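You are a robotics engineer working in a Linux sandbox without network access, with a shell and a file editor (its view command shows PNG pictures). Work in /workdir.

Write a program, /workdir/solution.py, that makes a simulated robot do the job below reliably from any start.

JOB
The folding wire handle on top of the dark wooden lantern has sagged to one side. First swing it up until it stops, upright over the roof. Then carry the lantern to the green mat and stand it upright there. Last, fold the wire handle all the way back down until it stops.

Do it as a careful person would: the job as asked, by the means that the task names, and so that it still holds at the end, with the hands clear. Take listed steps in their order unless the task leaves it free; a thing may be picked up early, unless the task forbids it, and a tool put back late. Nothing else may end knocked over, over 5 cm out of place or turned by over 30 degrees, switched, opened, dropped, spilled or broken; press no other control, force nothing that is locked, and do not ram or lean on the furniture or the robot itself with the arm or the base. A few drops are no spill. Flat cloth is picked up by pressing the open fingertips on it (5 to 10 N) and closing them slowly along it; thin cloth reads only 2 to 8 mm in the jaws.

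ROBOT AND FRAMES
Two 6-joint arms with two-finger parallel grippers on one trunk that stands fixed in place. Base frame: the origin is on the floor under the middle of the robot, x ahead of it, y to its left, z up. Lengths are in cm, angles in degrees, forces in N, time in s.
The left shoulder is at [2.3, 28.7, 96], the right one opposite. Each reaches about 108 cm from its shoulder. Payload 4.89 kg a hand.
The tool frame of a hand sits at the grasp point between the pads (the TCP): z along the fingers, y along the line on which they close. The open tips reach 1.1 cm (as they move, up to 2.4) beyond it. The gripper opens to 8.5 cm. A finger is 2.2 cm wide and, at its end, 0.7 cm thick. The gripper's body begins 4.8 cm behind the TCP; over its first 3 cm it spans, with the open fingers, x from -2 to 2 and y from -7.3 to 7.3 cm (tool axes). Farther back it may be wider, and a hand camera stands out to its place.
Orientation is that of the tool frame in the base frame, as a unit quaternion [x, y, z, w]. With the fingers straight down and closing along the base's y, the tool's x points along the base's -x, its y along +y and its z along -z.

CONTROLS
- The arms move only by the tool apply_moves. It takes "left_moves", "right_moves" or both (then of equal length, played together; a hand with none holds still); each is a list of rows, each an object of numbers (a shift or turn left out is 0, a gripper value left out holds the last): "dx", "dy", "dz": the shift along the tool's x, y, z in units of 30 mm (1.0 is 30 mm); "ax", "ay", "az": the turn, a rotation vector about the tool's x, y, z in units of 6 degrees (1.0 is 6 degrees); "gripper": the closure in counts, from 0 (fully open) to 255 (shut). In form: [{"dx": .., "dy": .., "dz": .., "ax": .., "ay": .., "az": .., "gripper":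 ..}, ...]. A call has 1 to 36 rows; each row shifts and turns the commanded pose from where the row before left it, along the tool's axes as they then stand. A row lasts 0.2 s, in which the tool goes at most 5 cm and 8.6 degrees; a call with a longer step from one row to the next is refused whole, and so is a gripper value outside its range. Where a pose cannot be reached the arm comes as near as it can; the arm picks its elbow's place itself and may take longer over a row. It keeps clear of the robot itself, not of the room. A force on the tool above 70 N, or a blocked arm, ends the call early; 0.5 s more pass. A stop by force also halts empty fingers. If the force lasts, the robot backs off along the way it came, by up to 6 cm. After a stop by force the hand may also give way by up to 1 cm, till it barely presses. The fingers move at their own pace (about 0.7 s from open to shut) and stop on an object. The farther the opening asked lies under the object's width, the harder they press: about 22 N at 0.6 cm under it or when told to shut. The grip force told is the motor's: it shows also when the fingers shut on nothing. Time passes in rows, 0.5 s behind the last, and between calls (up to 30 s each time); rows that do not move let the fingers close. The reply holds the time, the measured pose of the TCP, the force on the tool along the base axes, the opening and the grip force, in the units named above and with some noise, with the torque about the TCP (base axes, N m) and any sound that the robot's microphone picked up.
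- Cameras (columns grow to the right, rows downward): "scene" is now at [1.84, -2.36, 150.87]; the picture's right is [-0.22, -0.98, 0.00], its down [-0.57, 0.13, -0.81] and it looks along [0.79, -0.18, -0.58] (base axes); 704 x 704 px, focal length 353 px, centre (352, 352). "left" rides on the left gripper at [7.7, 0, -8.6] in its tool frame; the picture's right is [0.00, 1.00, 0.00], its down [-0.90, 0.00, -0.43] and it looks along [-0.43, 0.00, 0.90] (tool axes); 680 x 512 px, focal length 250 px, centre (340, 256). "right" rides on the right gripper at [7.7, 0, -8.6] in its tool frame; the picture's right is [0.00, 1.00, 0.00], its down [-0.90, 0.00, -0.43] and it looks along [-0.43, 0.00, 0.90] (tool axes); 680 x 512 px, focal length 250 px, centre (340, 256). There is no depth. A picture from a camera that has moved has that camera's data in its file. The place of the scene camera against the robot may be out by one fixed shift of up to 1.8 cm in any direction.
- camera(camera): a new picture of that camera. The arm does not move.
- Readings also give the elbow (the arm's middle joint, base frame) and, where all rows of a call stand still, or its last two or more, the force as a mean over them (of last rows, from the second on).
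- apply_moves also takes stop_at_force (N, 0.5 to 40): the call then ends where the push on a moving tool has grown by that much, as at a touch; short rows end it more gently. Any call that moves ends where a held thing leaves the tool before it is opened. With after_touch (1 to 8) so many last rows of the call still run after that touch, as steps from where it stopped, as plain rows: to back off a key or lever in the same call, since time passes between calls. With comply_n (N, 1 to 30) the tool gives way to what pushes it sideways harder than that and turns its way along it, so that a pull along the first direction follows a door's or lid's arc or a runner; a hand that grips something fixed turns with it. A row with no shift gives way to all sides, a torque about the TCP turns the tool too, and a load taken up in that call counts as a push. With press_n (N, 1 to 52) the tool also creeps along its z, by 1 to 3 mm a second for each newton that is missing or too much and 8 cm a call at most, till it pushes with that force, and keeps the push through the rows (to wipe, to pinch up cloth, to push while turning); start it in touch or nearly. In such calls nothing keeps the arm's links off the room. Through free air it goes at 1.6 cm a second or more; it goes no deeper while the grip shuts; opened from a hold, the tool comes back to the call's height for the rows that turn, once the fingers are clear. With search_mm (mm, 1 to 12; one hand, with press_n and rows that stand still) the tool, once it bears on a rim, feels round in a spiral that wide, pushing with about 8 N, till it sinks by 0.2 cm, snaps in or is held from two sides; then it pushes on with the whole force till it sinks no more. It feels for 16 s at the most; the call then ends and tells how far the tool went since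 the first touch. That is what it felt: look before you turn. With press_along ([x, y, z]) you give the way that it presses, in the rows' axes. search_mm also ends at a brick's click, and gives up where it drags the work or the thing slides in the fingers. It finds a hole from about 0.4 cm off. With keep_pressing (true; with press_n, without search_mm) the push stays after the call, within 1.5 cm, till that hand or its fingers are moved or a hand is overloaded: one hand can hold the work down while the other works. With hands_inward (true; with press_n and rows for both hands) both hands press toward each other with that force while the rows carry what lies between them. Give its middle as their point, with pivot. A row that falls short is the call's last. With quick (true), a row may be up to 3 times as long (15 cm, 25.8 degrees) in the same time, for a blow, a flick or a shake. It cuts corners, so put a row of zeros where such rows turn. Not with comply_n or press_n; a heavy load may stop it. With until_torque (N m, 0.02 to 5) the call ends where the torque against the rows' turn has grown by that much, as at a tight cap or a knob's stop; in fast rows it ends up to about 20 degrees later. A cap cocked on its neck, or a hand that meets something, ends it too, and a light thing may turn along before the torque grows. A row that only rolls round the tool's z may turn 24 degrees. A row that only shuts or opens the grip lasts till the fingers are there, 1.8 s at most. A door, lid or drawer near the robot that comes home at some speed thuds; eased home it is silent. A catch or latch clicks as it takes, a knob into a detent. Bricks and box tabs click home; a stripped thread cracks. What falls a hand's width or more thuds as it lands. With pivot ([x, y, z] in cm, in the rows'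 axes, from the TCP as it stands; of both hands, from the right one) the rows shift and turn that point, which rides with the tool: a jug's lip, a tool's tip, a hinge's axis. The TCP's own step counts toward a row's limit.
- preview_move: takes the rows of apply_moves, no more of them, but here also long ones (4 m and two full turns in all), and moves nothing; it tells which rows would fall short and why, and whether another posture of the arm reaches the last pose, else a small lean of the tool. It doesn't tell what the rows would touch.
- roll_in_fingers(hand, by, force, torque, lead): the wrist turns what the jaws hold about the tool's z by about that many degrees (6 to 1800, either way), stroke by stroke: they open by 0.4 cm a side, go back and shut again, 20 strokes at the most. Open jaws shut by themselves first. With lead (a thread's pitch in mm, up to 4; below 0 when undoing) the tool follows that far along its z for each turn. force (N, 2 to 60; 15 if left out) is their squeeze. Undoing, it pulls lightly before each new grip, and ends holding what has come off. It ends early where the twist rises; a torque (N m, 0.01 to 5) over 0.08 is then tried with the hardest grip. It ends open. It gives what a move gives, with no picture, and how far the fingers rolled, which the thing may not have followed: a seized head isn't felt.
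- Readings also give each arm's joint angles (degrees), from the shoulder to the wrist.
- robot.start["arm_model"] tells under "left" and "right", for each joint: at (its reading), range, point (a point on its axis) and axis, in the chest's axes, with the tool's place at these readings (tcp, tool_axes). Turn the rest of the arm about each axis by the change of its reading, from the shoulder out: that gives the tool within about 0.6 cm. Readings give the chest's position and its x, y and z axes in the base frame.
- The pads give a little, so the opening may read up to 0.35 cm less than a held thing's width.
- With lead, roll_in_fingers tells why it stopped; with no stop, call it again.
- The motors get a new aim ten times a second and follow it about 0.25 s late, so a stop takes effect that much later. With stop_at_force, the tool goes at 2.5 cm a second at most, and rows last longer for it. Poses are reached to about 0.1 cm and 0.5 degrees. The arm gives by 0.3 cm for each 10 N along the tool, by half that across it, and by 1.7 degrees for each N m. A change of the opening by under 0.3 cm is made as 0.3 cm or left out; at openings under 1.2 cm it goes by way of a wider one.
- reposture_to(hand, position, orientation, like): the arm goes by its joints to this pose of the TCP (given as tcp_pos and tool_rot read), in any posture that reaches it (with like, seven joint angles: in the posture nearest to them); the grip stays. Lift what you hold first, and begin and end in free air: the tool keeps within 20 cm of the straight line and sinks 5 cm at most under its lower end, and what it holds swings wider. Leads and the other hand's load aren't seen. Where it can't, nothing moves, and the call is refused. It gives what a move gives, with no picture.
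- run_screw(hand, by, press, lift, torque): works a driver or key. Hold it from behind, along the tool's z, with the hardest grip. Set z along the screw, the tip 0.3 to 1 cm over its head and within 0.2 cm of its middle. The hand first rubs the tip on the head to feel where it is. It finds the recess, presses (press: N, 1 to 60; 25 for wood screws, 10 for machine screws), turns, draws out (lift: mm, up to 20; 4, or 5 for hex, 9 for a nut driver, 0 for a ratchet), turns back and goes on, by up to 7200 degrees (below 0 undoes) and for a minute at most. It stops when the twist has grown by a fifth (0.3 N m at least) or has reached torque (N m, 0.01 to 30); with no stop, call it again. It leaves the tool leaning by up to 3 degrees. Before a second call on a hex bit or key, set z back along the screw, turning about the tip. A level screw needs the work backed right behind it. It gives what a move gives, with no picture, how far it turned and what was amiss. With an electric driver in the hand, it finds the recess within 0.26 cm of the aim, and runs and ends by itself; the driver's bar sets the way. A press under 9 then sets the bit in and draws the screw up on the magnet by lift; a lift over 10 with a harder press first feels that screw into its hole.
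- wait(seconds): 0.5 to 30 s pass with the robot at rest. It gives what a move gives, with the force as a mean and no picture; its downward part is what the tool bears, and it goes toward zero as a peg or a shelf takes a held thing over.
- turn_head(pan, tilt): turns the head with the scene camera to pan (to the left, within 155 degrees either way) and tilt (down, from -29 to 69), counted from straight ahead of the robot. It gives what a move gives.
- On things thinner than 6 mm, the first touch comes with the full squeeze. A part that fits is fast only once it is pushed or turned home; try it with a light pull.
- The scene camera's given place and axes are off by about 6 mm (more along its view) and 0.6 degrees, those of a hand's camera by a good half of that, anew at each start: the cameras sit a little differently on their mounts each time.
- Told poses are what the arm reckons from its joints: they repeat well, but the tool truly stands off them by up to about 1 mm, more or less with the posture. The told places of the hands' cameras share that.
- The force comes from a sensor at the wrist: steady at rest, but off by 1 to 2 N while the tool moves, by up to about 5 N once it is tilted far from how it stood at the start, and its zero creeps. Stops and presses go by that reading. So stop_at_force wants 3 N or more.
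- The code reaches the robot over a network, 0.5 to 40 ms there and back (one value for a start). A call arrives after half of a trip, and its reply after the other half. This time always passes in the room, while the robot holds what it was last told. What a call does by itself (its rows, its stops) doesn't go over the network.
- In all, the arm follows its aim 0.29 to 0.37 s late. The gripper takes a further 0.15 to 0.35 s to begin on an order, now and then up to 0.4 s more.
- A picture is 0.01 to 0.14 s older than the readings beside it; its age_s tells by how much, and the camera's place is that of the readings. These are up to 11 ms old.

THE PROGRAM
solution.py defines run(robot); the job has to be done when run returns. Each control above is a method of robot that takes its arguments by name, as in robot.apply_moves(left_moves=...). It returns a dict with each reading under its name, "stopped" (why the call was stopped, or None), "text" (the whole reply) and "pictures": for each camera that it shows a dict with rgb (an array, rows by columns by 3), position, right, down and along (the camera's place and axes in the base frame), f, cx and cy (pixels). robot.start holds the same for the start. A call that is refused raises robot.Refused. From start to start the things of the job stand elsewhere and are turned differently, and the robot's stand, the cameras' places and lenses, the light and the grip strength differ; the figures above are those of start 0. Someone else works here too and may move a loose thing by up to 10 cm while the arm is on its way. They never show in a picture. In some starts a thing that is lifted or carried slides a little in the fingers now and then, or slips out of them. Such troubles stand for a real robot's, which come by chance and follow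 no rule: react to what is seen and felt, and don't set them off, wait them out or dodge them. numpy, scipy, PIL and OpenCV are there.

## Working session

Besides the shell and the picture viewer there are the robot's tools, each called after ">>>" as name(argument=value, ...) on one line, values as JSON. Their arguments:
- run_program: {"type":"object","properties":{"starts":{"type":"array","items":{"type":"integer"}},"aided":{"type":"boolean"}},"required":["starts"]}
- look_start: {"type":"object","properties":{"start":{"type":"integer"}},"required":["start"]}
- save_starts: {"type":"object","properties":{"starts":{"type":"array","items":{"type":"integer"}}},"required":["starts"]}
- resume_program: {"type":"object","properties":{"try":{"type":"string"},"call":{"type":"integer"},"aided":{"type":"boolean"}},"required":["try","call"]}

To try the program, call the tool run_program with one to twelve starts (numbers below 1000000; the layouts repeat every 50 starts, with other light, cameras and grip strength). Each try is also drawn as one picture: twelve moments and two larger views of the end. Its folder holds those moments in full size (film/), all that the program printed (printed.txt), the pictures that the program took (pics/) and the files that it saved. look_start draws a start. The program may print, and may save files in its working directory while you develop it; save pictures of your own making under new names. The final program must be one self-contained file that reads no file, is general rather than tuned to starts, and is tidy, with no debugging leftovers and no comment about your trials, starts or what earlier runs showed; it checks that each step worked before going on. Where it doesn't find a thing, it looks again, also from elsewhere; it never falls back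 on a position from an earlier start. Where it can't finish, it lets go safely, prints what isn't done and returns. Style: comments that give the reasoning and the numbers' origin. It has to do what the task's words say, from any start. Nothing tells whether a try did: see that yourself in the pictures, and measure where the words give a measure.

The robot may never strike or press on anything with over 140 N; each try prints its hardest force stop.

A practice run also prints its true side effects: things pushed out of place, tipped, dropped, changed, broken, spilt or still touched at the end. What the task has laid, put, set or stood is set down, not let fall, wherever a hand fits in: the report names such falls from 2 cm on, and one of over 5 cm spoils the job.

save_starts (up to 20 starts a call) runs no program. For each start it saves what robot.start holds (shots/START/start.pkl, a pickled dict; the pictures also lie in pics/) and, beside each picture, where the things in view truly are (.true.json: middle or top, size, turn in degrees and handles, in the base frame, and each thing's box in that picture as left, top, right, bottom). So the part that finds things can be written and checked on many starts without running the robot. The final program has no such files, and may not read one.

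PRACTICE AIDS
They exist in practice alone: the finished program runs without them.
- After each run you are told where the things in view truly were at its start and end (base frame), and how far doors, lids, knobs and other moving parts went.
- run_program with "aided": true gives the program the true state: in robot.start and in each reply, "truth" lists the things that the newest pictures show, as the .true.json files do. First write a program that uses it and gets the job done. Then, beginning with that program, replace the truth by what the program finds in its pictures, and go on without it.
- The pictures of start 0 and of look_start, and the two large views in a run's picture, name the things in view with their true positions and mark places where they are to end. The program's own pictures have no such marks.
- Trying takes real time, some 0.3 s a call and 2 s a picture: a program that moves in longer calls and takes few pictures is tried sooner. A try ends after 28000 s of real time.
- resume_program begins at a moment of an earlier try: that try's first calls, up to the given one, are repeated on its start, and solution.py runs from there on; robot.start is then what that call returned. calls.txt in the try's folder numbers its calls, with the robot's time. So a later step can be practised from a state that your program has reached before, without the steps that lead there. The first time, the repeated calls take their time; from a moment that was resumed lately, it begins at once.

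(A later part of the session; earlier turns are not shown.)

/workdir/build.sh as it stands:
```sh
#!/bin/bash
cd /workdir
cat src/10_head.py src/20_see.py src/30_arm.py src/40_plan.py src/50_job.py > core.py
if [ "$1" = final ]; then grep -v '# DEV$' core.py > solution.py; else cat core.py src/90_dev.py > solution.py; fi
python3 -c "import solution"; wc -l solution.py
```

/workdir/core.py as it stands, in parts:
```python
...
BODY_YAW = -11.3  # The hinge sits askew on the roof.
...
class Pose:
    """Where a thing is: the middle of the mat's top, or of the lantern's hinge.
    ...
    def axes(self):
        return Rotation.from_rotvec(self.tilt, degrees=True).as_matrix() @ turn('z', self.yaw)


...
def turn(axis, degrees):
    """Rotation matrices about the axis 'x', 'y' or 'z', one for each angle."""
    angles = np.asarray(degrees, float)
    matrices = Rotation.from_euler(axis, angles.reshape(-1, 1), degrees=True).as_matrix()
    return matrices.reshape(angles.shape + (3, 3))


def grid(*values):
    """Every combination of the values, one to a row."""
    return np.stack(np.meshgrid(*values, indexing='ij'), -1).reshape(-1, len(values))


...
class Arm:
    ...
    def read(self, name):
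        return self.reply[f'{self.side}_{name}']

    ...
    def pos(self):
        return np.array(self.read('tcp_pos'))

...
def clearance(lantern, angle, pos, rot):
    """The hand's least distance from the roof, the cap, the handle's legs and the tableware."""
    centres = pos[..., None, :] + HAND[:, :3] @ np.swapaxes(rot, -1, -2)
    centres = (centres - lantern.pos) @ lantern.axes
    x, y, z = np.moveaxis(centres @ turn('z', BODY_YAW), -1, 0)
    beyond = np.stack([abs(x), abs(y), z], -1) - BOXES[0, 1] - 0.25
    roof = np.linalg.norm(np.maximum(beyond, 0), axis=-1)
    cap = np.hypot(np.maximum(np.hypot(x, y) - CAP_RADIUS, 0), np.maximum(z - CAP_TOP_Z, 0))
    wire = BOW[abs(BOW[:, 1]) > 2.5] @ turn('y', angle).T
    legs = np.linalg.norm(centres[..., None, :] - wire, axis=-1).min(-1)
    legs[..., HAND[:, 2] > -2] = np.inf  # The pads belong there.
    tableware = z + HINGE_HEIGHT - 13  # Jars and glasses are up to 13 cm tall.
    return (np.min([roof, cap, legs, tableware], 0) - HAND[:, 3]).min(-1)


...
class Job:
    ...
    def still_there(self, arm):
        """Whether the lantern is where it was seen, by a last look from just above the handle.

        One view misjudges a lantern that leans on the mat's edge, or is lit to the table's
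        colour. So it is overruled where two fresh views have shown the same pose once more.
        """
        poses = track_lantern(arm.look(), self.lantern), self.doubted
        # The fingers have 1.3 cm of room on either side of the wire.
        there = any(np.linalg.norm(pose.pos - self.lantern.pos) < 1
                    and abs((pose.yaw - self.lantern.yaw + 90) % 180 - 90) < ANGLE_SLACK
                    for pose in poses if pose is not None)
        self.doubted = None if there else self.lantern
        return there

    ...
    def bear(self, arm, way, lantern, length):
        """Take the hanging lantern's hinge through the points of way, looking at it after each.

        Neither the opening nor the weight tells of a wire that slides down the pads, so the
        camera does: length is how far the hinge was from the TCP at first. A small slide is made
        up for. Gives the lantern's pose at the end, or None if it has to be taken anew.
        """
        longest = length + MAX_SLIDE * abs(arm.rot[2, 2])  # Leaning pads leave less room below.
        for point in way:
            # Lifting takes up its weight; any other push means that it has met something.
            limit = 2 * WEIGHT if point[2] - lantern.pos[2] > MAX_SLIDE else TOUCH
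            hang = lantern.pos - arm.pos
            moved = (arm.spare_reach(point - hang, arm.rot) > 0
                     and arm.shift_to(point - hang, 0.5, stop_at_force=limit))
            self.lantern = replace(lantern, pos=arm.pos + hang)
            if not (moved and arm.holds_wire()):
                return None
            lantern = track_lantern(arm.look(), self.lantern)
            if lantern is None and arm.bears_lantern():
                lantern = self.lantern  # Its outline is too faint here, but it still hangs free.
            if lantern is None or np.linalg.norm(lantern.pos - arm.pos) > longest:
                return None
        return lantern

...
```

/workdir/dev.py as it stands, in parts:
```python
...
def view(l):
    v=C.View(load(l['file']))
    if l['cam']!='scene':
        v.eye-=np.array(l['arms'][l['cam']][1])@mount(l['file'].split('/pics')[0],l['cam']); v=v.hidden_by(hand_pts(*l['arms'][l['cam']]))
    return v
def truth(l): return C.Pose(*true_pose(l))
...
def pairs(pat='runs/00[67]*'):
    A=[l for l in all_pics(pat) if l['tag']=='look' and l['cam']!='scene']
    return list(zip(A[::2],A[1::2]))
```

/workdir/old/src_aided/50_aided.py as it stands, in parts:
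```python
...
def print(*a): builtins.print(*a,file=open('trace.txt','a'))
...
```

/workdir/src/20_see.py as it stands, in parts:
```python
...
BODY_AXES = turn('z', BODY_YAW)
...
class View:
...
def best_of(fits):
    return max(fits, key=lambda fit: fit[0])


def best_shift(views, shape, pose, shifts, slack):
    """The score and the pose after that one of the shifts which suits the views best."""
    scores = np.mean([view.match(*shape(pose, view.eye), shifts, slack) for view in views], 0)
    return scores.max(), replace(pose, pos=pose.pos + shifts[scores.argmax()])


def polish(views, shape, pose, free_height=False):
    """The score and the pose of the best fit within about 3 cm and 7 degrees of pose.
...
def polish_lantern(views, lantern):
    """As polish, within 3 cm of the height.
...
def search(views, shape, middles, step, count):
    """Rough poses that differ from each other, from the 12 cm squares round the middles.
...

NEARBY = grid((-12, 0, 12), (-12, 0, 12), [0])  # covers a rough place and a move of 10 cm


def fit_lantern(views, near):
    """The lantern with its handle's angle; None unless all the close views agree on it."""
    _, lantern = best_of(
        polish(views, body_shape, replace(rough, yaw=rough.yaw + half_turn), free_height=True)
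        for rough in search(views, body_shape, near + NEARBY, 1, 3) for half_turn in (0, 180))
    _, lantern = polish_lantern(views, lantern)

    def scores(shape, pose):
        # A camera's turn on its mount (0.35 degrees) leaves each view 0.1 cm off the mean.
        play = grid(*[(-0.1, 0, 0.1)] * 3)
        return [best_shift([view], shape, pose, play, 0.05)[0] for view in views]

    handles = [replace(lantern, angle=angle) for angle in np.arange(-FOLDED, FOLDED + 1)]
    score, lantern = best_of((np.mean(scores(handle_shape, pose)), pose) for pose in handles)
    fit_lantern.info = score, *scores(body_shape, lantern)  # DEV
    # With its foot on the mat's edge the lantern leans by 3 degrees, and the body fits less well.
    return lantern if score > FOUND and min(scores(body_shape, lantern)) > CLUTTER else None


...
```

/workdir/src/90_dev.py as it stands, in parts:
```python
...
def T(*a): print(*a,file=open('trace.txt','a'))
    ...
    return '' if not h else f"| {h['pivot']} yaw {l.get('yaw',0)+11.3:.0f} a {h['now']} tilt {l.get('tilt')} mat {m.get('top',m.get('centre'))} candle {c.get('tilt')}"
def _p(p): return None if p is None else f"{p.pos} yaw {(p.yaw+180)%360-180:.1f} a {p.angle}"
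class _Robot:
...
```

```bash
cd /workdir && python3 - <<'E'
p='src/20_see.py'; s=open(p).read()
a=s.index("NEARBY = grid"); b=s.index("    def scores(shape, pose):")
s=s[:a]+'''NEARBY = grid((-12, 0, 12), (-12, 0, 12), [0])  # covers a rough place and a move of 10 cm

# With its foot partly on the mat, as it may be after a slip, the lantern tilts by 2 to 5 degrees.
TILTS = [tuple(3.5 * axis) for axis in turn('z', np.arange(0, 360, 45))[..., 0]]


def fit_lantern(views, near):
    """The lantern with its handle's angle; None unless all the close views agree on it."""

    def either_way_round(poses):
        return [polish(views, body_shape, replace(pose, yaw=pose.yaw + half_turn), free_height=True)
                for pose in poses for half_turn in (0, 180)]

'''+s[b:]
s=s.replace('''        return [best_shift([view], shape, pose, play, 0.05)[0] for view in views]

    handles =''','''        return [best_shift([view], shape, pose, play, 0.05)[0] for view in views]

    _, rough = best_of(either_way_round(search(views, body_shape, near + NEARBY, 1, 3)))
    score, level = polish_lantern(views, rough)
    tilted = either_way_round(replace(level, tilt=tilt) for tilt in TILTS)
    _, lantern = best_of([(score, level)] + tilted)
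    handles =''')
s=s.replace("    # With its foot on the mat's edge the lantern leans by 3 degrees, and the body fits less well.\n","")
open(p,'w').write(s)
p='src/40_plan.py'; s=open(p).read()
s=s.replace("centres @ turn('z', BODY_YAW)","centres @ BODY_AXES")
open(p,'w').write(s)
p='src/50_job.py'; s=open(p).read()
s=s.replace("            self.lantern = replace(lantern, pos=arm.pos + hang)\n","            self.lantern = Pose(arm.pos + hang, lantern.yaw)  # It hangs level, however it stood.\n")
s=s.replace('''        One view misjudges a lantern that leans on the mat's edge, or is lit to the table's
        colour. So it is overruled where two fresh views have shown the same pose once more.
''','''        One view may miss a roof that is lit to the table's colour. So it is overruled where
        two fresh views have shown the same pose once more.
''')
open(p,'w').write(s)
p='src/90_dev.py'; s=open(p).read()
s=s.replace('a {p.angle}"','a {p.angle}"+(" TILT" if any(p.tilt) else "")')
open(p,'w').write(s)
E
./build.sh && sed -n '/^NEARBY/,/^def track_lantern/p' core.py
cat > t24.py <<'E'
from dev import *
def top(L): return L.pos+C.HANDLE_LENGTH*(L.axes@C.turn('y',L.angle))[:,2]
P=[p for pat in sys.argv[3:] for p in pairs(pat)]
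k,n=map(int,sys.argv[1:3])
for a,b in P[k::n]:
    vs=[view(a),view(b)]; T=truth(b); H=np.array(b['truth']['lantern handle']['handles'][0])
    L=C.fit_lantern(vs,np.r_[T.pos[:2]+(1.3,-2.1),93.4])
    out=f"{a['file'][5:]:32s} tilt {b['truth']['wooden lantern']['tilt']} a {T.angle:5.1f}"
    if L is None: print('9.9',out,np.array(C.fit_lantern.info)); continue
    print(f"{np.linalg.norm(top(L)-H):.1f}",out,f"piv {np.linalg.norm(L.pos-T.pos):.1f} yaw {(L.yaw-T.yaw+90)%360-90:4.0f} da {L.angle-T.angle:4.0f}",np.array(L.tilt[:2]),np.array(C.fit_lantern.info),flush=True)
E
export OMP_NUM_THREADS=1 OPENBLAS_NUM_THREADS=1
timeout 560 python3 t24.py 0 2 'runs/00[89]*' 'runs/017*' > o1.txt 2>&1 &
timeout 560 python3 t24.py 1 2 'runs/00[89]*' 'runs/017*'  > o2.txt 2>&1; wait; cat o1.txt o2.txt | wc -l; sort -g o1.txt o2.txt | tail -8
```

```text
901 solution.py
NEARBY = grid((-12, 0, 12), (-12, 0, 12), [0])  # covers a rough place and a move of 10 cm

# With its foot partly on the mat, as it may be after a slip, the lantern tilts by 2 to 5 degrees.
TILTS = [tuple(3.5 * axis) for axis in turn('z', np.arange(0, 360, 45))[..., 0]]


def fit_lantern(views, near):
    """The lantern with its handle's angle; None unless all the close views agree on it."""

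    def either_way_round(poses):
        return [polish(views, body_shape, replace(pose, yaw=pose.yaw + half_turn), free_height=True)
                for pose in poses for half_turn in (0, 180)]

    def scores(shape, pose):
        # A camera's turn on its mount (0.35 degrees) leaves each view 0.1 cm off the mean.
        play = grid(*[(-0.1, 0, 0.1)] * 3)
        return [best_shift([view], shape, pose, play, 0.05)[0] for view in views]

    _, rough = best_of(either_way_round(search(views, body_shape, near + NEARBY, 1, 3)))
    score, level = polish_lantern(views, rough)
    tilted = either_way_round(replace(level, tilt=tilt) for tilt in TILTS)
    _, lantern = best_of([(score, level)] + tilted)
    handles = [replace(lantern, angle=angle) for angle in np.arange(-FOLDED, FOLDED + 1)]
    score, lantern = best_of((np.mean(scores(handle_shape, pose)), pose) for pose in handles)
    fit_lantern.info = score, *scores(body_shape, lantern)  # DEV
    return lantern if score > FOUND and min(scores(body_shape, lantern)) > CLUTTER else None


def track_lantern(view, expected):
142
0.4 017_start165/pics/116_right      tilt 4 a -10.2 piv 0.2 yaw    0 da    0 [-3.5  0. ] [0.76 0.67 0.65]
0.4 017_start165/pics/138_right      tilt 4 a -10.2 piv 0.2 yaw    1 da    0 [-3.5  0. ] [0.75 0.66 0.67]
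0.4 017_start167/pics/007_left       tilt 0 a  88.0 piv 0.2 yaw   -1 da    0 [0. 0.] [0.61 0.6  0.71]
0.5 008_start10/pics/112_right       tilt 0 a  -9.5 piv 0.3 yaw   -0 da   -0 [0. 0.] [0.76 0.57 0.53]
0.5 017_start165/pics/090_right      tilt 4 a -10.2 piv 0.2 yaw    1 da    1 [-3.5  0. ] [0.69 0.58 0.63]
0.5 017_start165/pics/133_right      tilt 4 a -10.2 piv 0.1 yaw    0 da    1 [-3.5  0. ] [0.78 0.6  0.68]
0.5 017_start165/pics/154_right      tilt 4 a -10.2 piv 0.1 yaw    0 da    1 [-3.5  0. ] [0.74 0.6  0.69]
9.9 017_start159/pics/082_right      tilt 2 a  11.6 [0.2  0.32 0.37]
```

```bash
cd /workdir && ./build.sh && cat src/95_inject.py >> solution.py && python3 -c "import solution" && awk 'length>100' core.py | grep -v DEV
```

```text
901 solution.py
```

>>> run_program(starts=[165,157,159,200,206,207,210,215,217], aided=true)

```text
start 165: the program ran to its end; ended at 298 s after 154 calls; force stops 0; side effects: none; picture: runs/018_start165/film.png
truly, at the start (base frame, cm): lantern handle middle [70.7, 19.3, 93.4], turned to 88.0 degrees (shut 0.0, open 88.0); wooden lantern middle [77.4, 21.4, 85.6], turned -171.0 degrees; table mat top [78.0, -25.0, 75.6], turned -90.0 degrees
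truly, at the end (base frame, cm): lantern handle middle [71.3, -28.5, 94.0], turned to 88.0 degrees (shut 0.0, open 88.0); wooden lantern middle [78.2, -27.0, 86.2], turned -176.0 degrees; table mat top [78.0, -25.0, 75.6], turned -90.0 degrees
truly, parts that move: lantern handle turns from 0 (shut) to 88 (open) degrees: 88 at the start, -17.2 to 88 on the way, 88 at the end; lantern door turns from 0 (shut) to 120 (open) degrees: 19 at the start, 18.8 to 19.6 on the way, 19.6 at the end; mousse jar lid turns from 0 (shut) to 215 (open) degrees: 196.1 at the start, 196.1 to 196.1 on the way, 196.1 at the end; lighter trigger slides from 0 (shut) to 9 (open) mm: -0 at the start, -0 to -0 on the way, -0 at the end; left table drawer slides from 0 (shut) to 320 (open) mm: 0 at the start, 0 to 0 on the way, 0 at the end; lantern hook turns from 0 (shut) to 175 (open) degrees: 160 at the start, 160 to 160.1 on the way, 160.1 at the end

start 157: the program ran to its end; ended at 290 s after 152 calls; force stops 0; side effects: none; picture: runs/018_start157/film.png
truly, at the start (base frame, cm): lantern handle middle [68.2, 18.6, 93.4], turned to 88.0 degrees (shut 0.0, open 88.0); wooden lantern middle [73.1, 23.6, 85.6], turned -143.0 degrees; table mat top [78.0, -15.0, 75.6], turned -90.0 degrees
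truly, at the end (base frame, cm): lantern handle middle [72.7, -20.2, 94.0], turned to 88.0 degrees (shut 0.0, open 88.0); wooden lantern middle [78.3, -16.0, 86.2], turned -151.0 degrees; table mat top [78.0, -15.0, 75.6], turned -90.0 degrees
truly, parts that move: lantern handle turns from 0 (shut) to 88 (open) degrees: 88 at the start, -10.3 to 88 on the way, 88 at the end; lantern door turns from 0 (shut) to 120 (open) degrees: 19 at the start, 19 to 22.7 on the way, 22.7 at the end; mousse jar lid turns from 0 (shut) to 215 (open) degrees: 196.1 at the start, 196.1 to 196.1 on the way, 196.1 at the end; lantern hook turns from 0 (shut) to 175 (open) degrees: 160 at the start, 160 to 160.1 on the way, 160.1 at the end; left table drawer slides from 0 (shut) to 320 (open) mm: 0 at the start, 0 to 0 on the way, 0 at the end; lighter trigger slides from 0 (shut) to 9 (open) mm: -0 at the start, -0 to -0 on the way, -0 at the end

start 159: the program ran to its end; ended at 290 s after 150 calls; force stops 0; side effects: none; picture: runs/018_start159/film.png
truly, at the start (base frame, cm): lantern handle middle [83.2, 7.2, 93.4], turned to 88.0 degrees (shut 0.0, open 88.0); wooden lantern middle [77.9, 11.7, 85.6], turned -49.0 degrees; table mat top [78.0, -20.0, 75.6], turned -90.0 degrees; lantern hook middle [68.4, 15.8, 85.4], turned to 160.0 degrees (shut 0.0, open 175.0); lantern door middle [73.9, 16.5, 84.2], turned to 19.0 degrees (shut 0.0, open 120.0)
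truly, at the end (base frame, cm): lantern handle middle [83.1, -24.8, 94.0], turned to 88.0 degrees (shut 0.0, open 88.0); wooden lantern middle [78.5, -19.6, 86.2], turned -56.0 degrees; table mat top [78.0, -20.0, 75.6], turned -90.0 degrees
truly, parts that move: lantern handle turns from 0 (shut) to 88 (open) degrees: 88 at the start, -6.5 to 88 on the way, 88 at the end; lantern hook turns from 0 (shut) to 175 (open) degrees: 160 at the start, 160 to 160.1 on the way, 160.1 at the end; lantern door turns from 0 (shut) to 120 (open) degrees: 19 at the start, 19 to 21.5 on the way, 21.2 at the end; lighter trigger slides from 0 (shut) to 9 (open) mm: -0 at the start, -0 to -0 on the way, -0 at the end; left table drawer slides from 0 (shut) to 320 (open) mm: 0 at the start, 0 to 0 on the way, 0 at the end; mousse jar lid turns from 0 (shut) to 215 (open) degrees: 196.1 at the start, 196.1 to 196.1 on the way, 196.1 at the end

start 200: the program ran to its end; ended at 278 s after 147 calls; force stops 0; side effects: none; picture: runs/018_start200/film.png
truly, at the start (base frame, cm): lantern handle middle [82.0, -5.2, 93.4], turned to 88.0 degrees (shut 0.0, open 88.0); wooden lantern middle [81.7, 1.7, 85.6], turned -96.0 degrees; table mat top [83.0, -25.0, 75.6], turned -90.0 degrees
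truly, at the end (base frame, cm): lantern handle middle [83.7, -32.3, 94.0], turned to 88.0 degrees (shut 0.0, open 88.0); wooden lantern middle [83.6, -25.4, 86.2], turned -97.0 degrees; table mat top [83.0, -25.0, 75.6], turned -90.0 degrees
truly, parts that move: lantern handle turns from 0 (shut) to 88 (open) degrees: 88 at the start, -1.6 to 88 on the way, 88 at the end; lantern door turns from 0 (shut) to 120 (open) degrees: 19 at the start, 18.9 to 22.8 on the way, 22.7 at the end; lantern hook turns from 0 (shut) to 175 (open) degrees: 160 at the start, 160 to 160.1 on the way, 160.1 at the end; left table drawer slides from 0 (shut) to 320 (open) mm: 0 at the start, 0 to 0 on the way, 0 at the end; lighter trigger slides from 0 (shut) to 9 (open) mm: -0 at the start, -0 to -0 on the way, -0 at the end; mousse jar lid turns from 0 (shut) to 215 (open) degrees: 196.1 at the start, 196.1 to 196.1 on the way, 196.1 at the end; right table drawer slides from 0 (shut) to 320 (open) mm: 0 at the start, 0 to 0 on the way, 0 at the end

start 206: the program ran to its end; ended at 504 s after 261 calls; force stops 0; side effects: none; picture: runs/018_start206/film.png
truly, at the start (base frame, cm): lantern handle middle [83.2, 11.3, 93.4], turned to 88.0 degrees (shut 0.0, open 88.0); wooden lantern middle [86.9, 17.2, 85.6], turned -130.0 degrees; table mat top [83.0, -25.0, 75.6], turned -90.0 degrees
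truly, at the end (base frame, cm): lantern handle middle [79.6, -31.5, 94.0], turned to 88.0 degrees (shut 0.0, open 88.0); wooden lantern middle [83.2, -25.5, 86.2], turned -128.0 degrees; table mat top [83.0, -25.1, 75.6], turned -90.0 degrees
truly, parts that move: lantern handle turns from 0 (shut) to 88 (open) degrees: 88 at the start, -10.3 to 88 on the way, 88 at the end; lantern door turns from 0 (shut) to 120 (open) degrees: 19 at the start, 19 to 25.1 on the way, 25.1 at the end; mousse jar lid turns from 0 (shut) to 215 (open) degrees: 196.1 at the start, 196.1 to 196.1 on the way, 196.1 at the end; lantern hook turns from 0 (shut) to 175 (open) degrees: 160 at the start, 160 to 160.1 on the way, 160.1 at the end; left table drawer slides from 0 (shut) to 320 (open) mm: 0 at the start, 0 to 0 on the way, 0 at the end; lighter trigger slides from 0 (shut) to 9 (open) mm: -0 at the start, -0 to -0 on the way, -0 at the end; right table drawer slides from 0 (shut) to 320 (open) mm: 0 at the start, 0 to 0 on the way, 0 at the end

start 207: the program ran to its end; ended at 245 s after 132 calls; force stops 0; side effects: none; picture: runs/018_start207/film.png
truly, at the start (base frame, cm): lantern handle middle [68.2, 18.6, 93.4], turned to 88.0 degrees (shut 0.0, open 88.0); wooden lantern middle [73.1, 23.6, 85.6], turned -143.0 degrees; table mat top [78.0, -15.0, 75.6], turned -90.0 degrees
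truly, at the end (base frame, cm): lantern handle middle [73.1, -20.3, 94.0], turned to 88.0 degrees (shut 0.0, open 88.0); wooden lantern middle [78.2, -15.5, 86.2], turned -145.0 degrees; table mat top [78.0, -15.0, 75.6], turned -90.0 degrees
truly, parts that move: lantern handle turns from 0 (shut) to 88 (open) degrees: 88 at the start, -5.3 to 88 on the way, 88 at the end; lantern door turns from 0 (shut) to 120 (open) degrees: 19 at the start, 16.8 to 19 on the way, 16.8 at the end; mousse jar lid turns from 0 (shut) to 215 (open) degrees: 196.1 at the start, 196.1 to 196.1 on the way, 196.1 at the end; left table drawer slides from 0 (shut) to 320 (open) mm: 0 at the start, 0 to 0 on the way, 0 at the end; lantern hook turns from 0 (shut) to 175 (open) degrees: 160 at the start, 160 to 160.3 on the way, 160.3 at the end; lighter trigger slides from 0 (shut) to 9 (open) mm: -0 at the start, -0 to -0 on the way, -0 at the end

start 210: the program ran to its end; ended at 251 s after 131 calls; force stops 0; side effects: none; picture: runs/018_start210/film.png
truly, at the start (base frame, cm): lantern handle middle [78.9, 21.9, 93.4], turned to 88.0 degrees (shut 0.0, open 88.0); wooden lantern middle [72.0, 23.2, 85.6], turned -19.0 degrees; table mat top [75.9, -10.0, 75.6], turned -87.0 degrees
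truly, at the end (base frame, cm): lantern handle middle [83.1, -10.4, 94.0], turned to 88.0 degrees (shut 0.0, open 88.0); wooden lantern middle [76.2, -9.6, 86.2], turned -15.0 degrees; table mat top [75.9, -10.0, 75.6], turned -87.0 degrees
truly, parts that move: lantern handle turns from 0 (shut) to 88 (open) degrees: 88 at the start, -7.3 to 88 on the way, 88 at the end; lantern hook turns from 0 (shut) to 175 (open) degrees: 160 at the start, 160 to 160.1 on the way, 160.1 at the end; lantern door turns from 0 (shut) to 120 (open) degrees: 19 at the start, 19 to 23.4 on the way, 23.4 at the end; mousse jar lid turns from 0 (shut) to 215 (open) degrees: 196.1 at the start, 196.1 to 196.1 on the way, 196.1 at the end; lighter trigger slides from 0 (shut) to 9 (open) mm: -0 at the start, -0 to -0 on the way, -0 at the end; left table drawer slides from 0 (shut) to 320 (open) mm: 0 at the start, 0 to 0 on the way, 0 at the end

start 215: the program ran to its end; ended at 251 s after 136 calls; force stops 0; side effects: none; picture: runs/018_start215/film.png
truly, at the start (base frame, cm): lantern handle middle [70.7, 19.3, 93.4], turned to 88.0 degrees (shut 0.0, open 88.0); wooden lantern middle [77.4, 21.4, 85.6], turned -171.0 degrees; table mat top [78.0, -25.0, 75.6], turned -90.0 degrees
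truly, at the end (base frame, cm): lantern handle middle [71.8, -28.8, 94.0], turned to 88.0 degrees (shut 0.0, open 88.0); wooden lantern middle [78.2, -25.9, 86.2], turned -164.0 degrees; table mat top [78.0, -25.0, 75.6], turned -90.0 degrees
truly, parts that move: lantern handle turns from 0 (shut) to 88 (open) degrees: 88 at the start, -0.7 to 88 on the way, 88 at the end; lantern door turns from 0 (shut) to 120 (open) degrees: 19 at the start, 18.2 to 19 on the way, 18.4 at the end; mousse jar lid turns from 0 (shut) to 215 (open) degrees: 196.1 at the start, 196.1 to 196.1 on the way, 196.1 at the end; lighter trigger slides from 0 (shut) to 9 (open) mm: -0 at the start, -0 to -0 on the way, -0 at the end; lantern hook turns from 0 (shut) to 175 (open) degrees: 160 at the start, 160 to 160.1 on the way, 160.1 at the end; left table drawer slides from 0 (shut) to 320 (open) mm: 0 at the start, 0 to 0 on the way, 0 at the end

start 217: the program ran to its end; ended at 287 s after 162 calls; force stops 0; side effects: none; picture: runs/018_start217/film.png
truly, at the start (base frame, cm): lantern handle middle [90.3, 30.5, 93.4], turned to 88.0 degrees (shut 0.0, open 88.0); wooden lantern middle [85.0, 25.9, 85.6], turned 33.0 degrees; table mat top [80.2, -11.6, 75.6], turned 87.0 degrees
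truly, at the end (base frame, cm): lantern handle middle [86.1, -7.2, 94.0], turned to 88.0 degrees (shut 0.0, open 88.0); wooden lantern middle [80.5, -11.4, 86.2], turned 29.0 degrees; table mat top [80.2, -11.6, 75.6], turned 87.0 degrees
truly, parts that move: lantern handle turns from 0 (shut) to 88 (open) degrees: 88 at the start, -88 to 88 on the way, 88 at the end; lantern door turns from 0 (shut) to 120 (open) degrees: 19 at the start, 11.9 to 19.1 on the way, 11.9 at the end; lantern hook turns from 0 (shut) to 175 (open) degrees: 160 at the start, 160 to 160.1 on the way, 160.1 at the end; mousse jar lid turns from 0 (shut) to 215 (open) degrees: 196.1 at the start, 196.1 to 196.1 on the way, 196.1 at the end; mousse jar clasp turns from 0 (shut) to 140 (open) degrees: 139.5 at the start, 139.5 to 139.5 on the way, 139.5 at the end; lighter trigger slides from 0 (shut) to 9 (open) mm: -0 at the start, -0 to -0 on the way, -0 at the end; left table drawer slides from 0 (shut) to 320 (open) mm: 0 at the start, 0 to 0 on the way, 0 at the end
```

```bash
cd /workdir && python3 summ.py 018; cut -c1-230 runs/018_start206/trace.txt | grep -v feel
```

```text
018_start157 hSC#!bSC#S wire 0.62 body 0.62 track 0.56 mat 0.75 Fmax 6 -0.4 -8.2 0.4 2.2 88.0 
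018_start159 hSC!bSC#S wire 0.58 body 0.48 track 0.42 mat 0.67 Fmax 7 -1.6 5.7 -2.0 -5.5 88.0 
018_start165 hSC!bSC#S wire 0.66 body 0.58 track 0.63 mat 0.74 Fmax 6 -0.4 -17.1 0.7 5.2 88.0 
018_start200 hSC!bSC#S wire 0.67 body 0.54 track 0.62 mat 0.67 Fmax 6 -0.1 22.4 0.4 -1.5 88.0 
018_start206 hSC!bSC!b#SC!b#SC#!bSC#S wire 0.61 body 0.48 track 0.49 mat 0.57 Fmax 7 -0.1 -10.3 -1.9 4.9 -2.2 3.3 -1.2 20.4 -1.0 3.4 88.0 
018_start207 hSC!bC#S wire 0.66 body 0.62 track 0.56 mat 0.74 Fmax 6 0.8 2.5 1.5 88.0 
018_start210 hSC#!bC#S wire 0.56 body 0.54 track 0.54 mat 0.78 Fmax 7 -0.9 1.4 -6.1 88.0 
018_start215 hSC!b#C#S wire 0.66 body 0.63 track 0.61 mat 0.76 Fmax 7 -0.3 -0.5 2.7 88.0 
018_start217 hSC!bSC#S wire 0.52 body 0.55 track 0.55 mat 0.73 Fmax 7 -0.8 -88.0 0.3 -4.9 88.0 
6 lantern_places [(0.55, array([86.2, 19. ])), (0.43, array([85.95, 19.05])), (0.32, array([85.85, 18.85])), (0.27, array([ 78.55, -30.25]))] | [86.6, 17.5, 93.1] yaw -119 a 88.0 tilt 0 mat [83.0, -25.0, 75.6] candle None
13 fit_lantern ('[86.7  17.55 93.05] yaw -118.2 a 88.0', array([0.67, 0.59, 0.66], dtype=float32)) | [86.6, 17.5, 93.1] yaw -119 a 88.0 tilt 0 mat [83.0, -25.0, 75.6] candle 0
13 fit_mat ('[ 83.37 -24.82  75.55] yaw 90.6 a 0.0', 0.78) | [86.6, 17.5, 93.1] yaw -119 a 88.0 tilt 0 mat [83.0, -25.0, 75.6] candle 0
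13 plan_swing ('left', 25.0, -15.0, 15.0, 180.0, 0.4103093490649929) | [86.6, 17.5, 93.1] yaw -119 a 88.0 tilt 0 mat [83.0, -25.0, 75.6] candle 0
22 track_lantern ('[86.45 17.55 93.25] yaw -117.9 a 88.0', 0.63, True) | [86.6, 17.5, 93.1] yaw -119 a 88.0 tilt 0 mat [83.0, -25.0, 75.3] candle 0
30 take_handle (True, 0.6) | [86.6, 17.4, 93.2] yaw -119 a 88.0 tilt 0 mat [83.0, -25.0, 75.3] candle 0
62 let_go  | [86.7, 17.4, 93.1] yaw -120 a -0.1 tilt 0 mat [83.0, -25.0, 75.6] candle 0
67 fit_lantern ('[86.75 17.55 93.1 ] yaw -118.8 a 0.0', array([0.72, 0.53, 0.68], dtype=float32)) | [86.7, 17.4, 93.1] yaw -120 a -0.1 tilt 0 mat [83.0, -25.0, 75.6] candle 0
67 fit_mat ('[ 83.28 -24.74  75.55] yaw 90.3 a 0.0', 0.81) | [86.7, 17.4, 93.1] yaw -120 a -0.1 tilt 0 mat [83.0, -25.0, 75.6] candle 0
67 plan_carry ('right', 50.0, 10.0, 180.0, 1.2747427480411804, array([ 83.28, -24.74,  95.55])) | [86.7, 17.4, 93.1] yaw -120 a -0.1 tilt 0 mat [83.0, -25.0, 75.6] candle 0
82 track_lantern ('[86.7 17.6 93.3] yaw -120.0 a 0.0', 0.66, True) | [86.7, 17.4, 93.1] yaw -120 a -0.1 tilt 0 mat [83.0, -25.0, 75.6] candle 0
90 take_handle (True, 0.55) | [86.7, 17.4, 93.1] yaw -120 a -1.1 tilt 0 mat [83.0, -25.0, 75.6] candle 0
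90 track_lantern ('[86.65 17.6  93.3 ] yaw -120.0 a 0.0', 0.69, True) | [86.7, 17.4, 93.1] yaw -120 a -1.1 tilt 0 mat [83.0, -25.0, 75.6] candle 0
92 track_lantern ('[87.21 18.16 95.58] yaw -120.0 a 0.0', 0.64, True) | [87.3, 18.0, 95.4] yaw -120 a 2.8 tilt 1 mat [83.0, -25.0, 75.6] candle 0
95 track_lantern ('[85.07 15.84 95.42] yaw -120.0 a 0.0', 0.59, True) | [85.1, 15.7, 95.4] yaw -120 a 3.5 tilt 1 mat [83.0, -25.0, 75.6] candle 0
97 track_lantern ('[83.25 14.04 95.66] yaw -119.4 a 0.0', 0.59, True) | [83.4, 13.9, 95.5] yaw -120 a 3.7 tilt 1 mat [83.0, -25.0, 75.6] candle 0
100 track_lantern ('[83.29 10.23 95.6 ] yaw -119.4 a 0.0', 0.62, True) | [83.4, 10.1, 95.4] yaw -120 a 3.8 tilt 1 mat [83.0, -25.0, 75.6] candle 0
103 track_lantern ('[83.68  6.68 95.26] yaw -119.4 a 0.0', 0.61, True) | [83.7, 6.6, 95.1] yaw -120 a 4.3 tilt 1 mat [83.0, -25.0, 75.3] candle 0
106 track_lantern ('[83.31  2.42 95.42] yaw -119.4 a 0.0', 0.61, True) | [83.4, 2.3, 95.3] yaw -120 a 4.6 tilt 1 mat [83.0, -25.0, 75.3] candle 0
109 track_lantern ('[83.3  -1.45 95.68] yaw -119.1 a 0.0', 0.64, True) | [83.4, -1.6, 95.5] yaw -120 a 4.7 tilt 1 mat [83.0, -25.0, 75.3] candle 0
112 track_lantern ('[83.26 -5.31 95.45] yaw -119.1 a 0.0', 0.66, True) | [83.3, -5.4, 95.3] yaw -120 a 4.7 tilt 1 mat [83.0, -25.0, 75.3] candle 0
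112 bear (True, 0.53) | [83.3, -5.4, 95.3] yaw -120 a 4.7 tilt 1 mat [83.0, -25.0, 75.3] candle 0
INJECT drop_edge
119 bear (False, 0.0) | [83.1, -5.0, 93.5] yaw -118 a -10.3 tilt 2 mat [83.0, -25.0, 75.3] candle 0
124 let_go  | [83.1, -5.0, 93.5] yaw -118 a -10.3 tilt 2 mat [83.0, -25.0, 75.3] candle 0
131 fit_lantern ('[83.14 -4.69 93.45] yaw -118.5 a -7.0 TILT', array([0.61, 0.55, 0.55], dtype=float32)) | [83.1, -5.0, 93.5] yaw -118 a -10.3 tilt 2 mat [83.0, -25.0, 75.3] candle 2
131 fit_mat ('[ 82.93 -24.62  75.55] yaw 90.0 a 0.0', 0.72) | [83.1, -5.0, 93.5] yaw -118 a -10.3 tilt 2 mat [83.0, -25.0, 75.3] candle 2
131 plan_swing ('left', 0.0, 0.0, 20.0, 180.0, 0.2554538243939699) | [83.1, -5.0, 93.5] yaw -118 a -10.3 tilt 2 mat [83.0, -25.0, 75.3] candle 2
145 track_lantern ('[83.19 -4.89 93.55] yaw -117.9 a -7.0 TILT', 0.63, True) | [83.1, -5.0, 93.5] yaw -118 a -10.3 tilt 2 mat [83.0, -25.0, 75.3] candle 2
152 take_handle (True, 0.36) | [83.1, -5.0, 93.5] yaw -119 a -8.6 tilt 2 mat [83.0, -25.0, 75.3] candle 2
161 let_go  | [83.1, -5.0, 93.5] yaw -119 a -1.9 tilt 2 mat [83.0, -25.0, 75.3] candle 2
172 fit_lantern ('[83.24 -4.69 93.4 ] yaw -120.0 a 0.0 TILT', array([0.72, 0.5 , 0.58], dtype=float32)) | [83.1, -5.0, 93.5] yaw -119 a -1.9 tilt 2 mat [83.0, -25.0, 75.6] candle 2
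172 fit_mat ('[ 82.96 -24.57  75.55] yaw 90.0 a 0.0', 0.63) | [83.1, -5.0, 93.5] yaw -119 a -1.9 tilt 2 mat [83.0, -25.0, 75.6] candle 2
172 plan_carry ('right', 15.0, 10.0, 180.0, 0.26659841950681973, array([ 82.96, -24.57,  95.55])) | [83.1, -5.0, 93.5] yaw -119 a -1.9 tilt 2 mat [83.0, -25.0, 75.6] candle 2
180 track_lantern ('[83.14 -4.79 93.7 ] yaw -119.1 a 0.0 TILT', 0.59, True) | [83.1, -5.0, 93.5] yaw -119 a -1.9 tilt 2 mat [83.0, -25.0, 75.3] candle 2
187 take_handle (True, 0.4) | [83.2, -5.0, 93.5] yaw -119 a -2.8 tilt 2 mat [83.0, -25.0, 75.3] candle 2
187 track_lantern ('[83.14 -4.79 93.6 ] yaw -119.4 a 0.0 TILT', 0.64, True) | [83.2, -5.0, 93.5] yaw -119 a -2.8 tilt 2 mat [83.0, -25.0, 75.3] candle 2
189 track_lantern ('[84.21 -3.71 93.64] yaw -119.7 a 0.0', 0.57, True) | [84.2, -3.8, 93.5] yaw -120 a 2.2 tilt 2 mat [83.0, -25.0, 75.3] candle 2
189 bear (False, 0.4) | [84.2, -3.8, 93.5] yaw -120 a 2.2 tilt 2 mat [83.0, -25.0, 75.3] candle 2
   STOP stopped in row 5 (right hand): the force on the tool changed by as much as was asked; the commanded  | [84.4, -3.3, 93.5] yaw -120 a 4.9 tilt 2 mat [83.0, -25.0, 75.3] candle 2
199 let_go  | [84.4, -3.3, 93.5] yaw -120 a 4.9 tilt 2 mat [83.0, -25.0, 75.3] candle 2
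205 fit_lantern ('[84.46 -3.01 93.35] yaw -120.6 a 7.0 TILT', array([0.75, 0.48, 0.54], dtype=float32)) | [84.4, -3.3, 93.5] yaw -120 a 4.9 tilt 2 mat [83.0, -25.0, 75.6] candle 2
205 fit_mat ('[ 82.94 -24.63  75.55] yaw 90.0 a 0.0', 0.64) | [84.4, -3.3, 93.5] yaw -120 a 4.9 tilt 2 mat [83.0, -25.0, 75.6] candle 2
205 plan_swing ('left', 0.0, 0.0, 20.0, 180.0, 0.25729341120863924) | [84.4, -3.3, 93.5] yaw -120 a 4.9 tilt 2 mat [83.0, -25.0, 75.6] candle 2
219 track_lantern ('[84.36 -3.21 93.5 ] yaw -120.0 a 7.0 TILT', 0.58, True) | [84.4, -3.3, 93.5] yaw -120 a 4.9 tilt 2 mat [83.0, -25.0, 75.3] candle 2
226 take_handle (True, 0.36) | [84.4, -3.3, 93.5] yaw -120 a 4.6 tilt 2 mat [83.0, -25.0, 75.3] candle 2
235 let_go  | [84.4, -3.3, 93.5] yaw -120 a -2.2 tilt 2 mat [83.0, -25.0, 75.3] candle 2
246 fit_lantern ('[84.46 -3.01 93.35] yaw -120.6 a 0.0 TILT', array([0.7 , 0.51, 0.54], dtype=float32)) | [84.4, -3.3, 93.5] yaw -120 a -2.2 tilt 2 mat [83.0, -25.0, 75.6] candle 2
246 fit_mat ('[ 82.98 -24.6   75.55] yaw 90.0 a 0.0', 0.6) | [84.4, -3.3, 93.5] yaw -120 a -2.2 tilt 2 mat [83.0, -25.0, 75.6] candle 2
246 plan_carry ('right', 20.0, 10.0, 180.0, 0.33208063575645524, array([ 82.98, -24.6 ,  95.55])) | [84.4, -3.3, 93.5] yaw -120 a -2.2 tilt 2 mat [83.0, -25.0, 75.6] candle 2
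255 track_lantern ('[84.36 -3.16 93.65] yaw -120.0 a 0.0 TILT', 0.62, True) | [84.4, -3.3, 93.5] yaw -120 a -2.2 tilt 2 mat [83.0, -25.0, 75.3] candle 2
263 take_handle (True, 0.43) | [84.4, -3.3, 93.5] yaw -120 a -2.6 tilt 2 mat [83.0, -25.0, 75.3] candle 2
263 track_lantern ('[84.36 -3.16 93.5 ] yaw -120.3 a 0.0 TILT', 0.64, True) | [84.4, -3.3, 93.5] yaw -120 a -2.6 tilt 2 mat [83.0, -25.0, 75.3] candle 2
266 track_lantern ('[85.62 -0.99 93.68] yaw -120.0 a 0.0', 0.58, True) | [85.7, -1.1, 93.6] yaw -120 a 5.1 tilt 1 mat [83.0, -25.1, 75.3] candle 2
266 bear (False, 0.4) | [85.7, -1.1, 93.6] yaw -120 a 5.1 tilt 1 mat [83.0, -25.1, 75.3] candle 2
   STOP stopped in row 7 (right hand): the force on the tool changed by as much as was asked; the commanded  | [85.6, -1.3, 93.1] yaw -120 a 3.6 tilt 0 mat [83.0, -25.1, 75.3] candle 2
277 let_go  | [85.6, -1.3, 93.1] yaw -120 a 3.3 tilt 0 mat [83.0, -25.1, 75.6] candle 2
283 fit_lantern ('[85.62 -1.04 93.  ] yaw -120.0 a 4.0', array([0.77, 0.51, 0.63], dtype=float32)) | [85.6, -1.3, 93.1] yaw -120 a 3.3 tilt 0 mat [83.0, -25.1, 75.6] candle 0
283 fit_mat ('[ 82.98 -24.74  75.55] yaw 90.0 a 0.0', 0.62) | [85.6, -1.3, 93.1] yaw -120 a 3.3 tilt 0 mat [83.0, -25.1, 75.6] candle 0
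283 plan_swing ('right', 20.0, 20.0, 5.0, 180.0, 0.2876337740842329) | [85.6, -1.3, 93.1] yaw -120 a 3.3 tilt 0 mat [83.0, -25.1, 75.6] candle 0
292 track_lantern ('[85.62 -1.14 93.15] yaw -120.3 a 4.0', 0.57, True) | [85.6, -1.3, 93.1] yaw -120 a 3.3 tilt 0 mat [83.0, -25.1, 75.3] candle 0
300 take_handle (True, 0.4) | [85.6, -1.3, 93.1] yaw -120 a 2.9 tilt 0 mat [83.0, -25.1, 75.3] candle 0
308 let_go  | [85.6, -1.3, 93.1] yaw -120 a -1.2 tilt 0 mat [83.0, -25.1, 75.3] candle 0
314 fit_lantern ('[85.52 -1.09 93.2 ] yaw -119.7 a -1.0', array([0.7 , 0.52, 0.6 ], dtype=float32)) | [85.6, -1.3, 93.1] yaw -120 a -1.2 tilt 0 mat [83.0, -25.1, 75.6] candle 0
314 fit_mat ('[ 82.97 -24.78  75.55] yaw 89.7 a 0.0', 0.57) | [85.6, -1.3, 93.1] yaw -120 a -1.2 tilt 0 mat [83.0, -25.1, 75.6] candle 0
314 plan_carry ('right', 20.0, 10.0, 180.0, 0.3317791200624537, array([ 82.97, -24.78,  95.55])) | [85.6, -1.3, 93.1] yaw -120 a -1.2 tilt 0 mat [83.0, -25.1, 75.6] candle 0
323 track_lantern ('[85.52 -1.14 93.35] yaw -120.6 a -1.0', 0.62, True) | [85.6, -1.3, 93.1] yaw -120 a -1.2 tilt 0 mat [83.0, -25.1, 75.3] candle 0
330 take_handle (True, 0.43) | [85.6, -1.3, 93.1] yaw -120 a -2.3 tilt 0 mat [83.0, -25.1, 75.3] candle 0
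330 track_lantern ('[85.57 -1.14 93.3 ] yaw -120.0 a -1.0', 0.71, True) | [85.6, -1.3, 93.1] yaw -120 a -2.3 tilt 0 mat [83.0, -25.1, 75.3] candle 0
333 track_lantern ('[86.48  0.7  94.9 ] yaw -119.1 a 0.0', 0.68, True) | [86.5, 0.6, 94.8] yaw -119 a 8.2 tilt 1 mat [83.0, -25.1, 75.3] candle 0
   STOP stopped in row 10 (right hand): the force on the tool changed by as much as was asked; the commanded | [84.8, -1.9, 93.5] yaw -118 a 16.3 tilt 3 mat [83.0, -25.1, 75.3] candle 0
336 bear (False, 0.48) | [84.8, -1.9, 93.5] yaw -118 a 16.3 tilt 3 mat [83.0, -25.1, 75.3] candle 0
343 let_go  | [84.8, -1.9, 93.5] yaw -118 a 20.4 tilt 3 mat [83.0, -25.1, 75.3] candle 0
349 fit_lantern ('[84.86 -1.7  93.4 ] yaw -118.5 a 22.0 TILT', array([0.75, 0.53, 0.55], dtype=float32)) | [84.8, -1.9, 93.5] yaw -118 a 20.4 tilt 3 mat [83.0, -25.1, 75.6] candle 3
349 fit_mat ('[ 82.98 -24.7   75.55] yaw 90.0 a 0.0', 0.6) | [84.8, -1.9, 93.5] yaw -118 a 20.4 tilt 3 mat [83.0, -25.1, 75.6] candle 3
349 plan_swing ('right', 20.0, 25.0, 5.0, 180.0, 0.3545699690546197) | [84.8, -1.9, 93.5] yaw -118 a 20.4 tilt 3 mat [83.0, -25.1, 75.6] candle 3
357 track_lantern ('[84.91 -1.75 93.45] yaw -118.5 a 22.0 TILT', 0.49, True) | [84.8, -1.9, 93.5] yaw -118 a 20.4 tilt 3 mat [83.0, -25.1, 75.3] candle 3
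364 take_handle (True, 0.32) | [84.8, -1.9, 93.5] yaw -118 a 20.7 tilt 3 mat [83.0, -25.1, 75.3] candle 3
379 let_go  | [84.8, -1.9, 93.5] yaw -119 a -1.0 tilt 3 mat [83.0, -25.1, 75.3] candle 3
385 fit_lantern ('[84.91 -1.65 93.4 ] yaw -118.8 a 0.0 TILT', array([0.72, 0.51, 0.59], dtype=float32)) | [84.8, -1.9, 93.5] yaw -119 a -1.0 tilt 3 mat [83.0, -25.1, 75.6] candle 3
385 fit_mat ('[ 83.01 -24.75  75.55] yaw 89.7 a 0.0', 0.57) | [84.8, -1.9, 93.5] yaw -119 a -1.0 tilt 3 mat [83.0, -25.1, 75.6] candle 3
385 plan_carry ('right', 25.0, 10.0, 180.0, 0.4187563395654792, array([ 83.01, -24.75,  95.55])) | [84.8, -1.9, 93.5] yaw -119 a -1.0 tilt 3 mat [83.0, -25.1, 75.6] candle 3
393 track_lantern ('[84.86 -1.7  93.55] yaw -119.1 a 0.0 TILT', 0.61, True) | [84.8, -1.9, 93.5] yaw -119 a -1.0 tilt 3 mat [83.0, -25.1, 75.3] candle 3
401 take_handle (True, 0.43) | [84.8, -1.9, 93.5] yaw -119 a -2.0 tilt 3 mat [83.0, -25.1, 75.3] candle 3
401 track_lantern ('[84.86 -1.7  93.65] yaw -118.8 a 0.0 TILT', 0.74, True) | [84.8, -1.9, 93.5] yaw -119 a -2.0 tilt 3 mat [83.0, -25.1, 75.3] candle 3
403 track_lantern ('[85.9   0.19 95.41] yaw -118.2 a 0.0', 0.56, True) | [86.0, 0.1, 95.2] yaw -119 a 8.3 tilt 3 mat [83.0, -25.1, 75.3] candle 3
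406 track_lantern ('[83.1  -3.46 95.4 ] yaw -118.5 a 0.0', 0.7, True) | [83.1, -3.6, 95.4] yaw -119 a 7.1 tilt 2 mat [83.0, -25.1, 75.3] candle 3
409 track_lantern ('[83.05 -6.99 95.54] yaw -118.8 a 0.0', 0.73, True) | [83.1, -7.1, 95.5] yaw -119 a 7.3 tilt 2 mat [83.0, -25.1, 75.3] candle 3
412 track_lantern ('[ 83.05 -10.72  95.5 ] yaw -118.8 a 0.0', 0.75, True) | [83.0, -10.8, 95.5] yaw -119 a 7.3 tilt 2 mat [83.0, -25.1, 75.3] candle 3
414 track_lantern ('[ 82.98 -14.    95.11] yaw -118.5 a 0.0', 0.7, True) | [83.0, -14.1, 95.1] yaw -118 a 7.3 tilt 2 mat [83.0, -25.1, 75.3] candle 3
417 track_lantern ('[ 83.16 -17.62  95.65] yaw -118.2 a 0.0', 0.72, True) | [83.1, -17.8, 95.6] yaw -118 a 7.3 tilt 2 mat [83.0, -25.1, 75.3] candle 3
420 track_lantern ('[ 82.84 -21.22  95.55] yaw -118.5 a 0.0', 0.72, True) | [82.9, -21.4, 95.5] yaw -118 a 7.3 tilt 2 mat [83.0, -25.1, 75.3] candle 3
423 track_lantern ('[ 83.13 -24.73  95.19] yaw -117.3 a 0.0', 0.7, True) | [83.1, -24.9, 95.2] yaw -118 a 7.3 tilt 2 mat [83.0, -25.1, 75.3] candle 3
423 bear (True, 0.4) | [83.1, -24.9, 95.2] yaw -118 a 7.3 tilt 2 mat [83.0, -25.1, 75.3] candle 3
423 fit_mat ('[ 82.94 -24.35  75.55] yaw 90.6 a 0.0', 0.76) | [83.1, -24.9, 95.2] yaw -118 a 7.3 tilt 2 mat [83.0, -25.1, 75.3] candle 2
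   STOP stopped in row 10 (right hand): the force on the tool changed by as much as was asked; the commanded | [82.9, -25.3, 93.8] yaw -117 a 3.3 tilt 0 mat [83.0, -25.1, 75.3] candle 0
438 let_go  | [82.9, -25.3, 93.7] yaw -117 a 3.4 tilt 0 mat [83.0, -25.1, 75.3] candle 0
444 fit_lantern ('[ 82.93 -25.08  93.75] yaw -117.6 a 3.0', array([0.65, 0.66, 0.75], dtype=float32)) | [82.9, -25.3, 93.7] yaw -117 a 3.4 tilt 0 mat [83.0, -25.1, 75.3] candle 0
444 fit_mat ('[ 82.96 -24.81  75.55] yaw 89.7 a 0.0', 0.84) | [82.9, -25.3, 93.7] yaw -117 a 3.4 tilt 0 mat [83.0, -25.1, 75.3] candle 0
444 plan_swing ('right', 0.0, 30.0, 5.0, 180.0, 0.37258360405803975) | [82.9, -25.3, 93.7] yaw -117 a 3.4 tilt 0 mat [83.0, -25.1, 75.3] candle 0
452 track_lantern ('[ 82.93 -25.08  93.8 ] yaw -117.6 a 3.0', 0.76, True) | [82.9, -25.3, 93.7] yaw -117 a 3.4 tilt 0 mat [83.0, -25.1, 75.3] candle 0
460 take_handle (True, 0.32) | [82.9, -25.3, 93.7] yaw -117 a 2.0 tilt 0 mat [83.0, -25.1, 75.3] candle 0
492 let_go  | [82.9, -25.2, 93.7] yaw -117 a 88.0 tilt 0 mat [83.0, -25.1, 75.3] candle 0
498 fit_lantern ('[ 82.88 -25.03  93.7 ] yaw -117.3 a 88.0', array([0.66, 0.66, 0.77], dtype=float32)) | [82.9, -25.2, 93.7] yaw -117 a 88.0 tilt 0 mat [83.0, -25.1, 75.3] candle 0
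498 fit_mat ('[ 82.99 -24.82  75.55] yaw 89.4 a 0.0', 0.79) | [82.9, -25.2, 93.7] yaw -117 a 88.0 tilt 0 mat [83.0, -25.1, 75.3] candle 0
END 504.4
```

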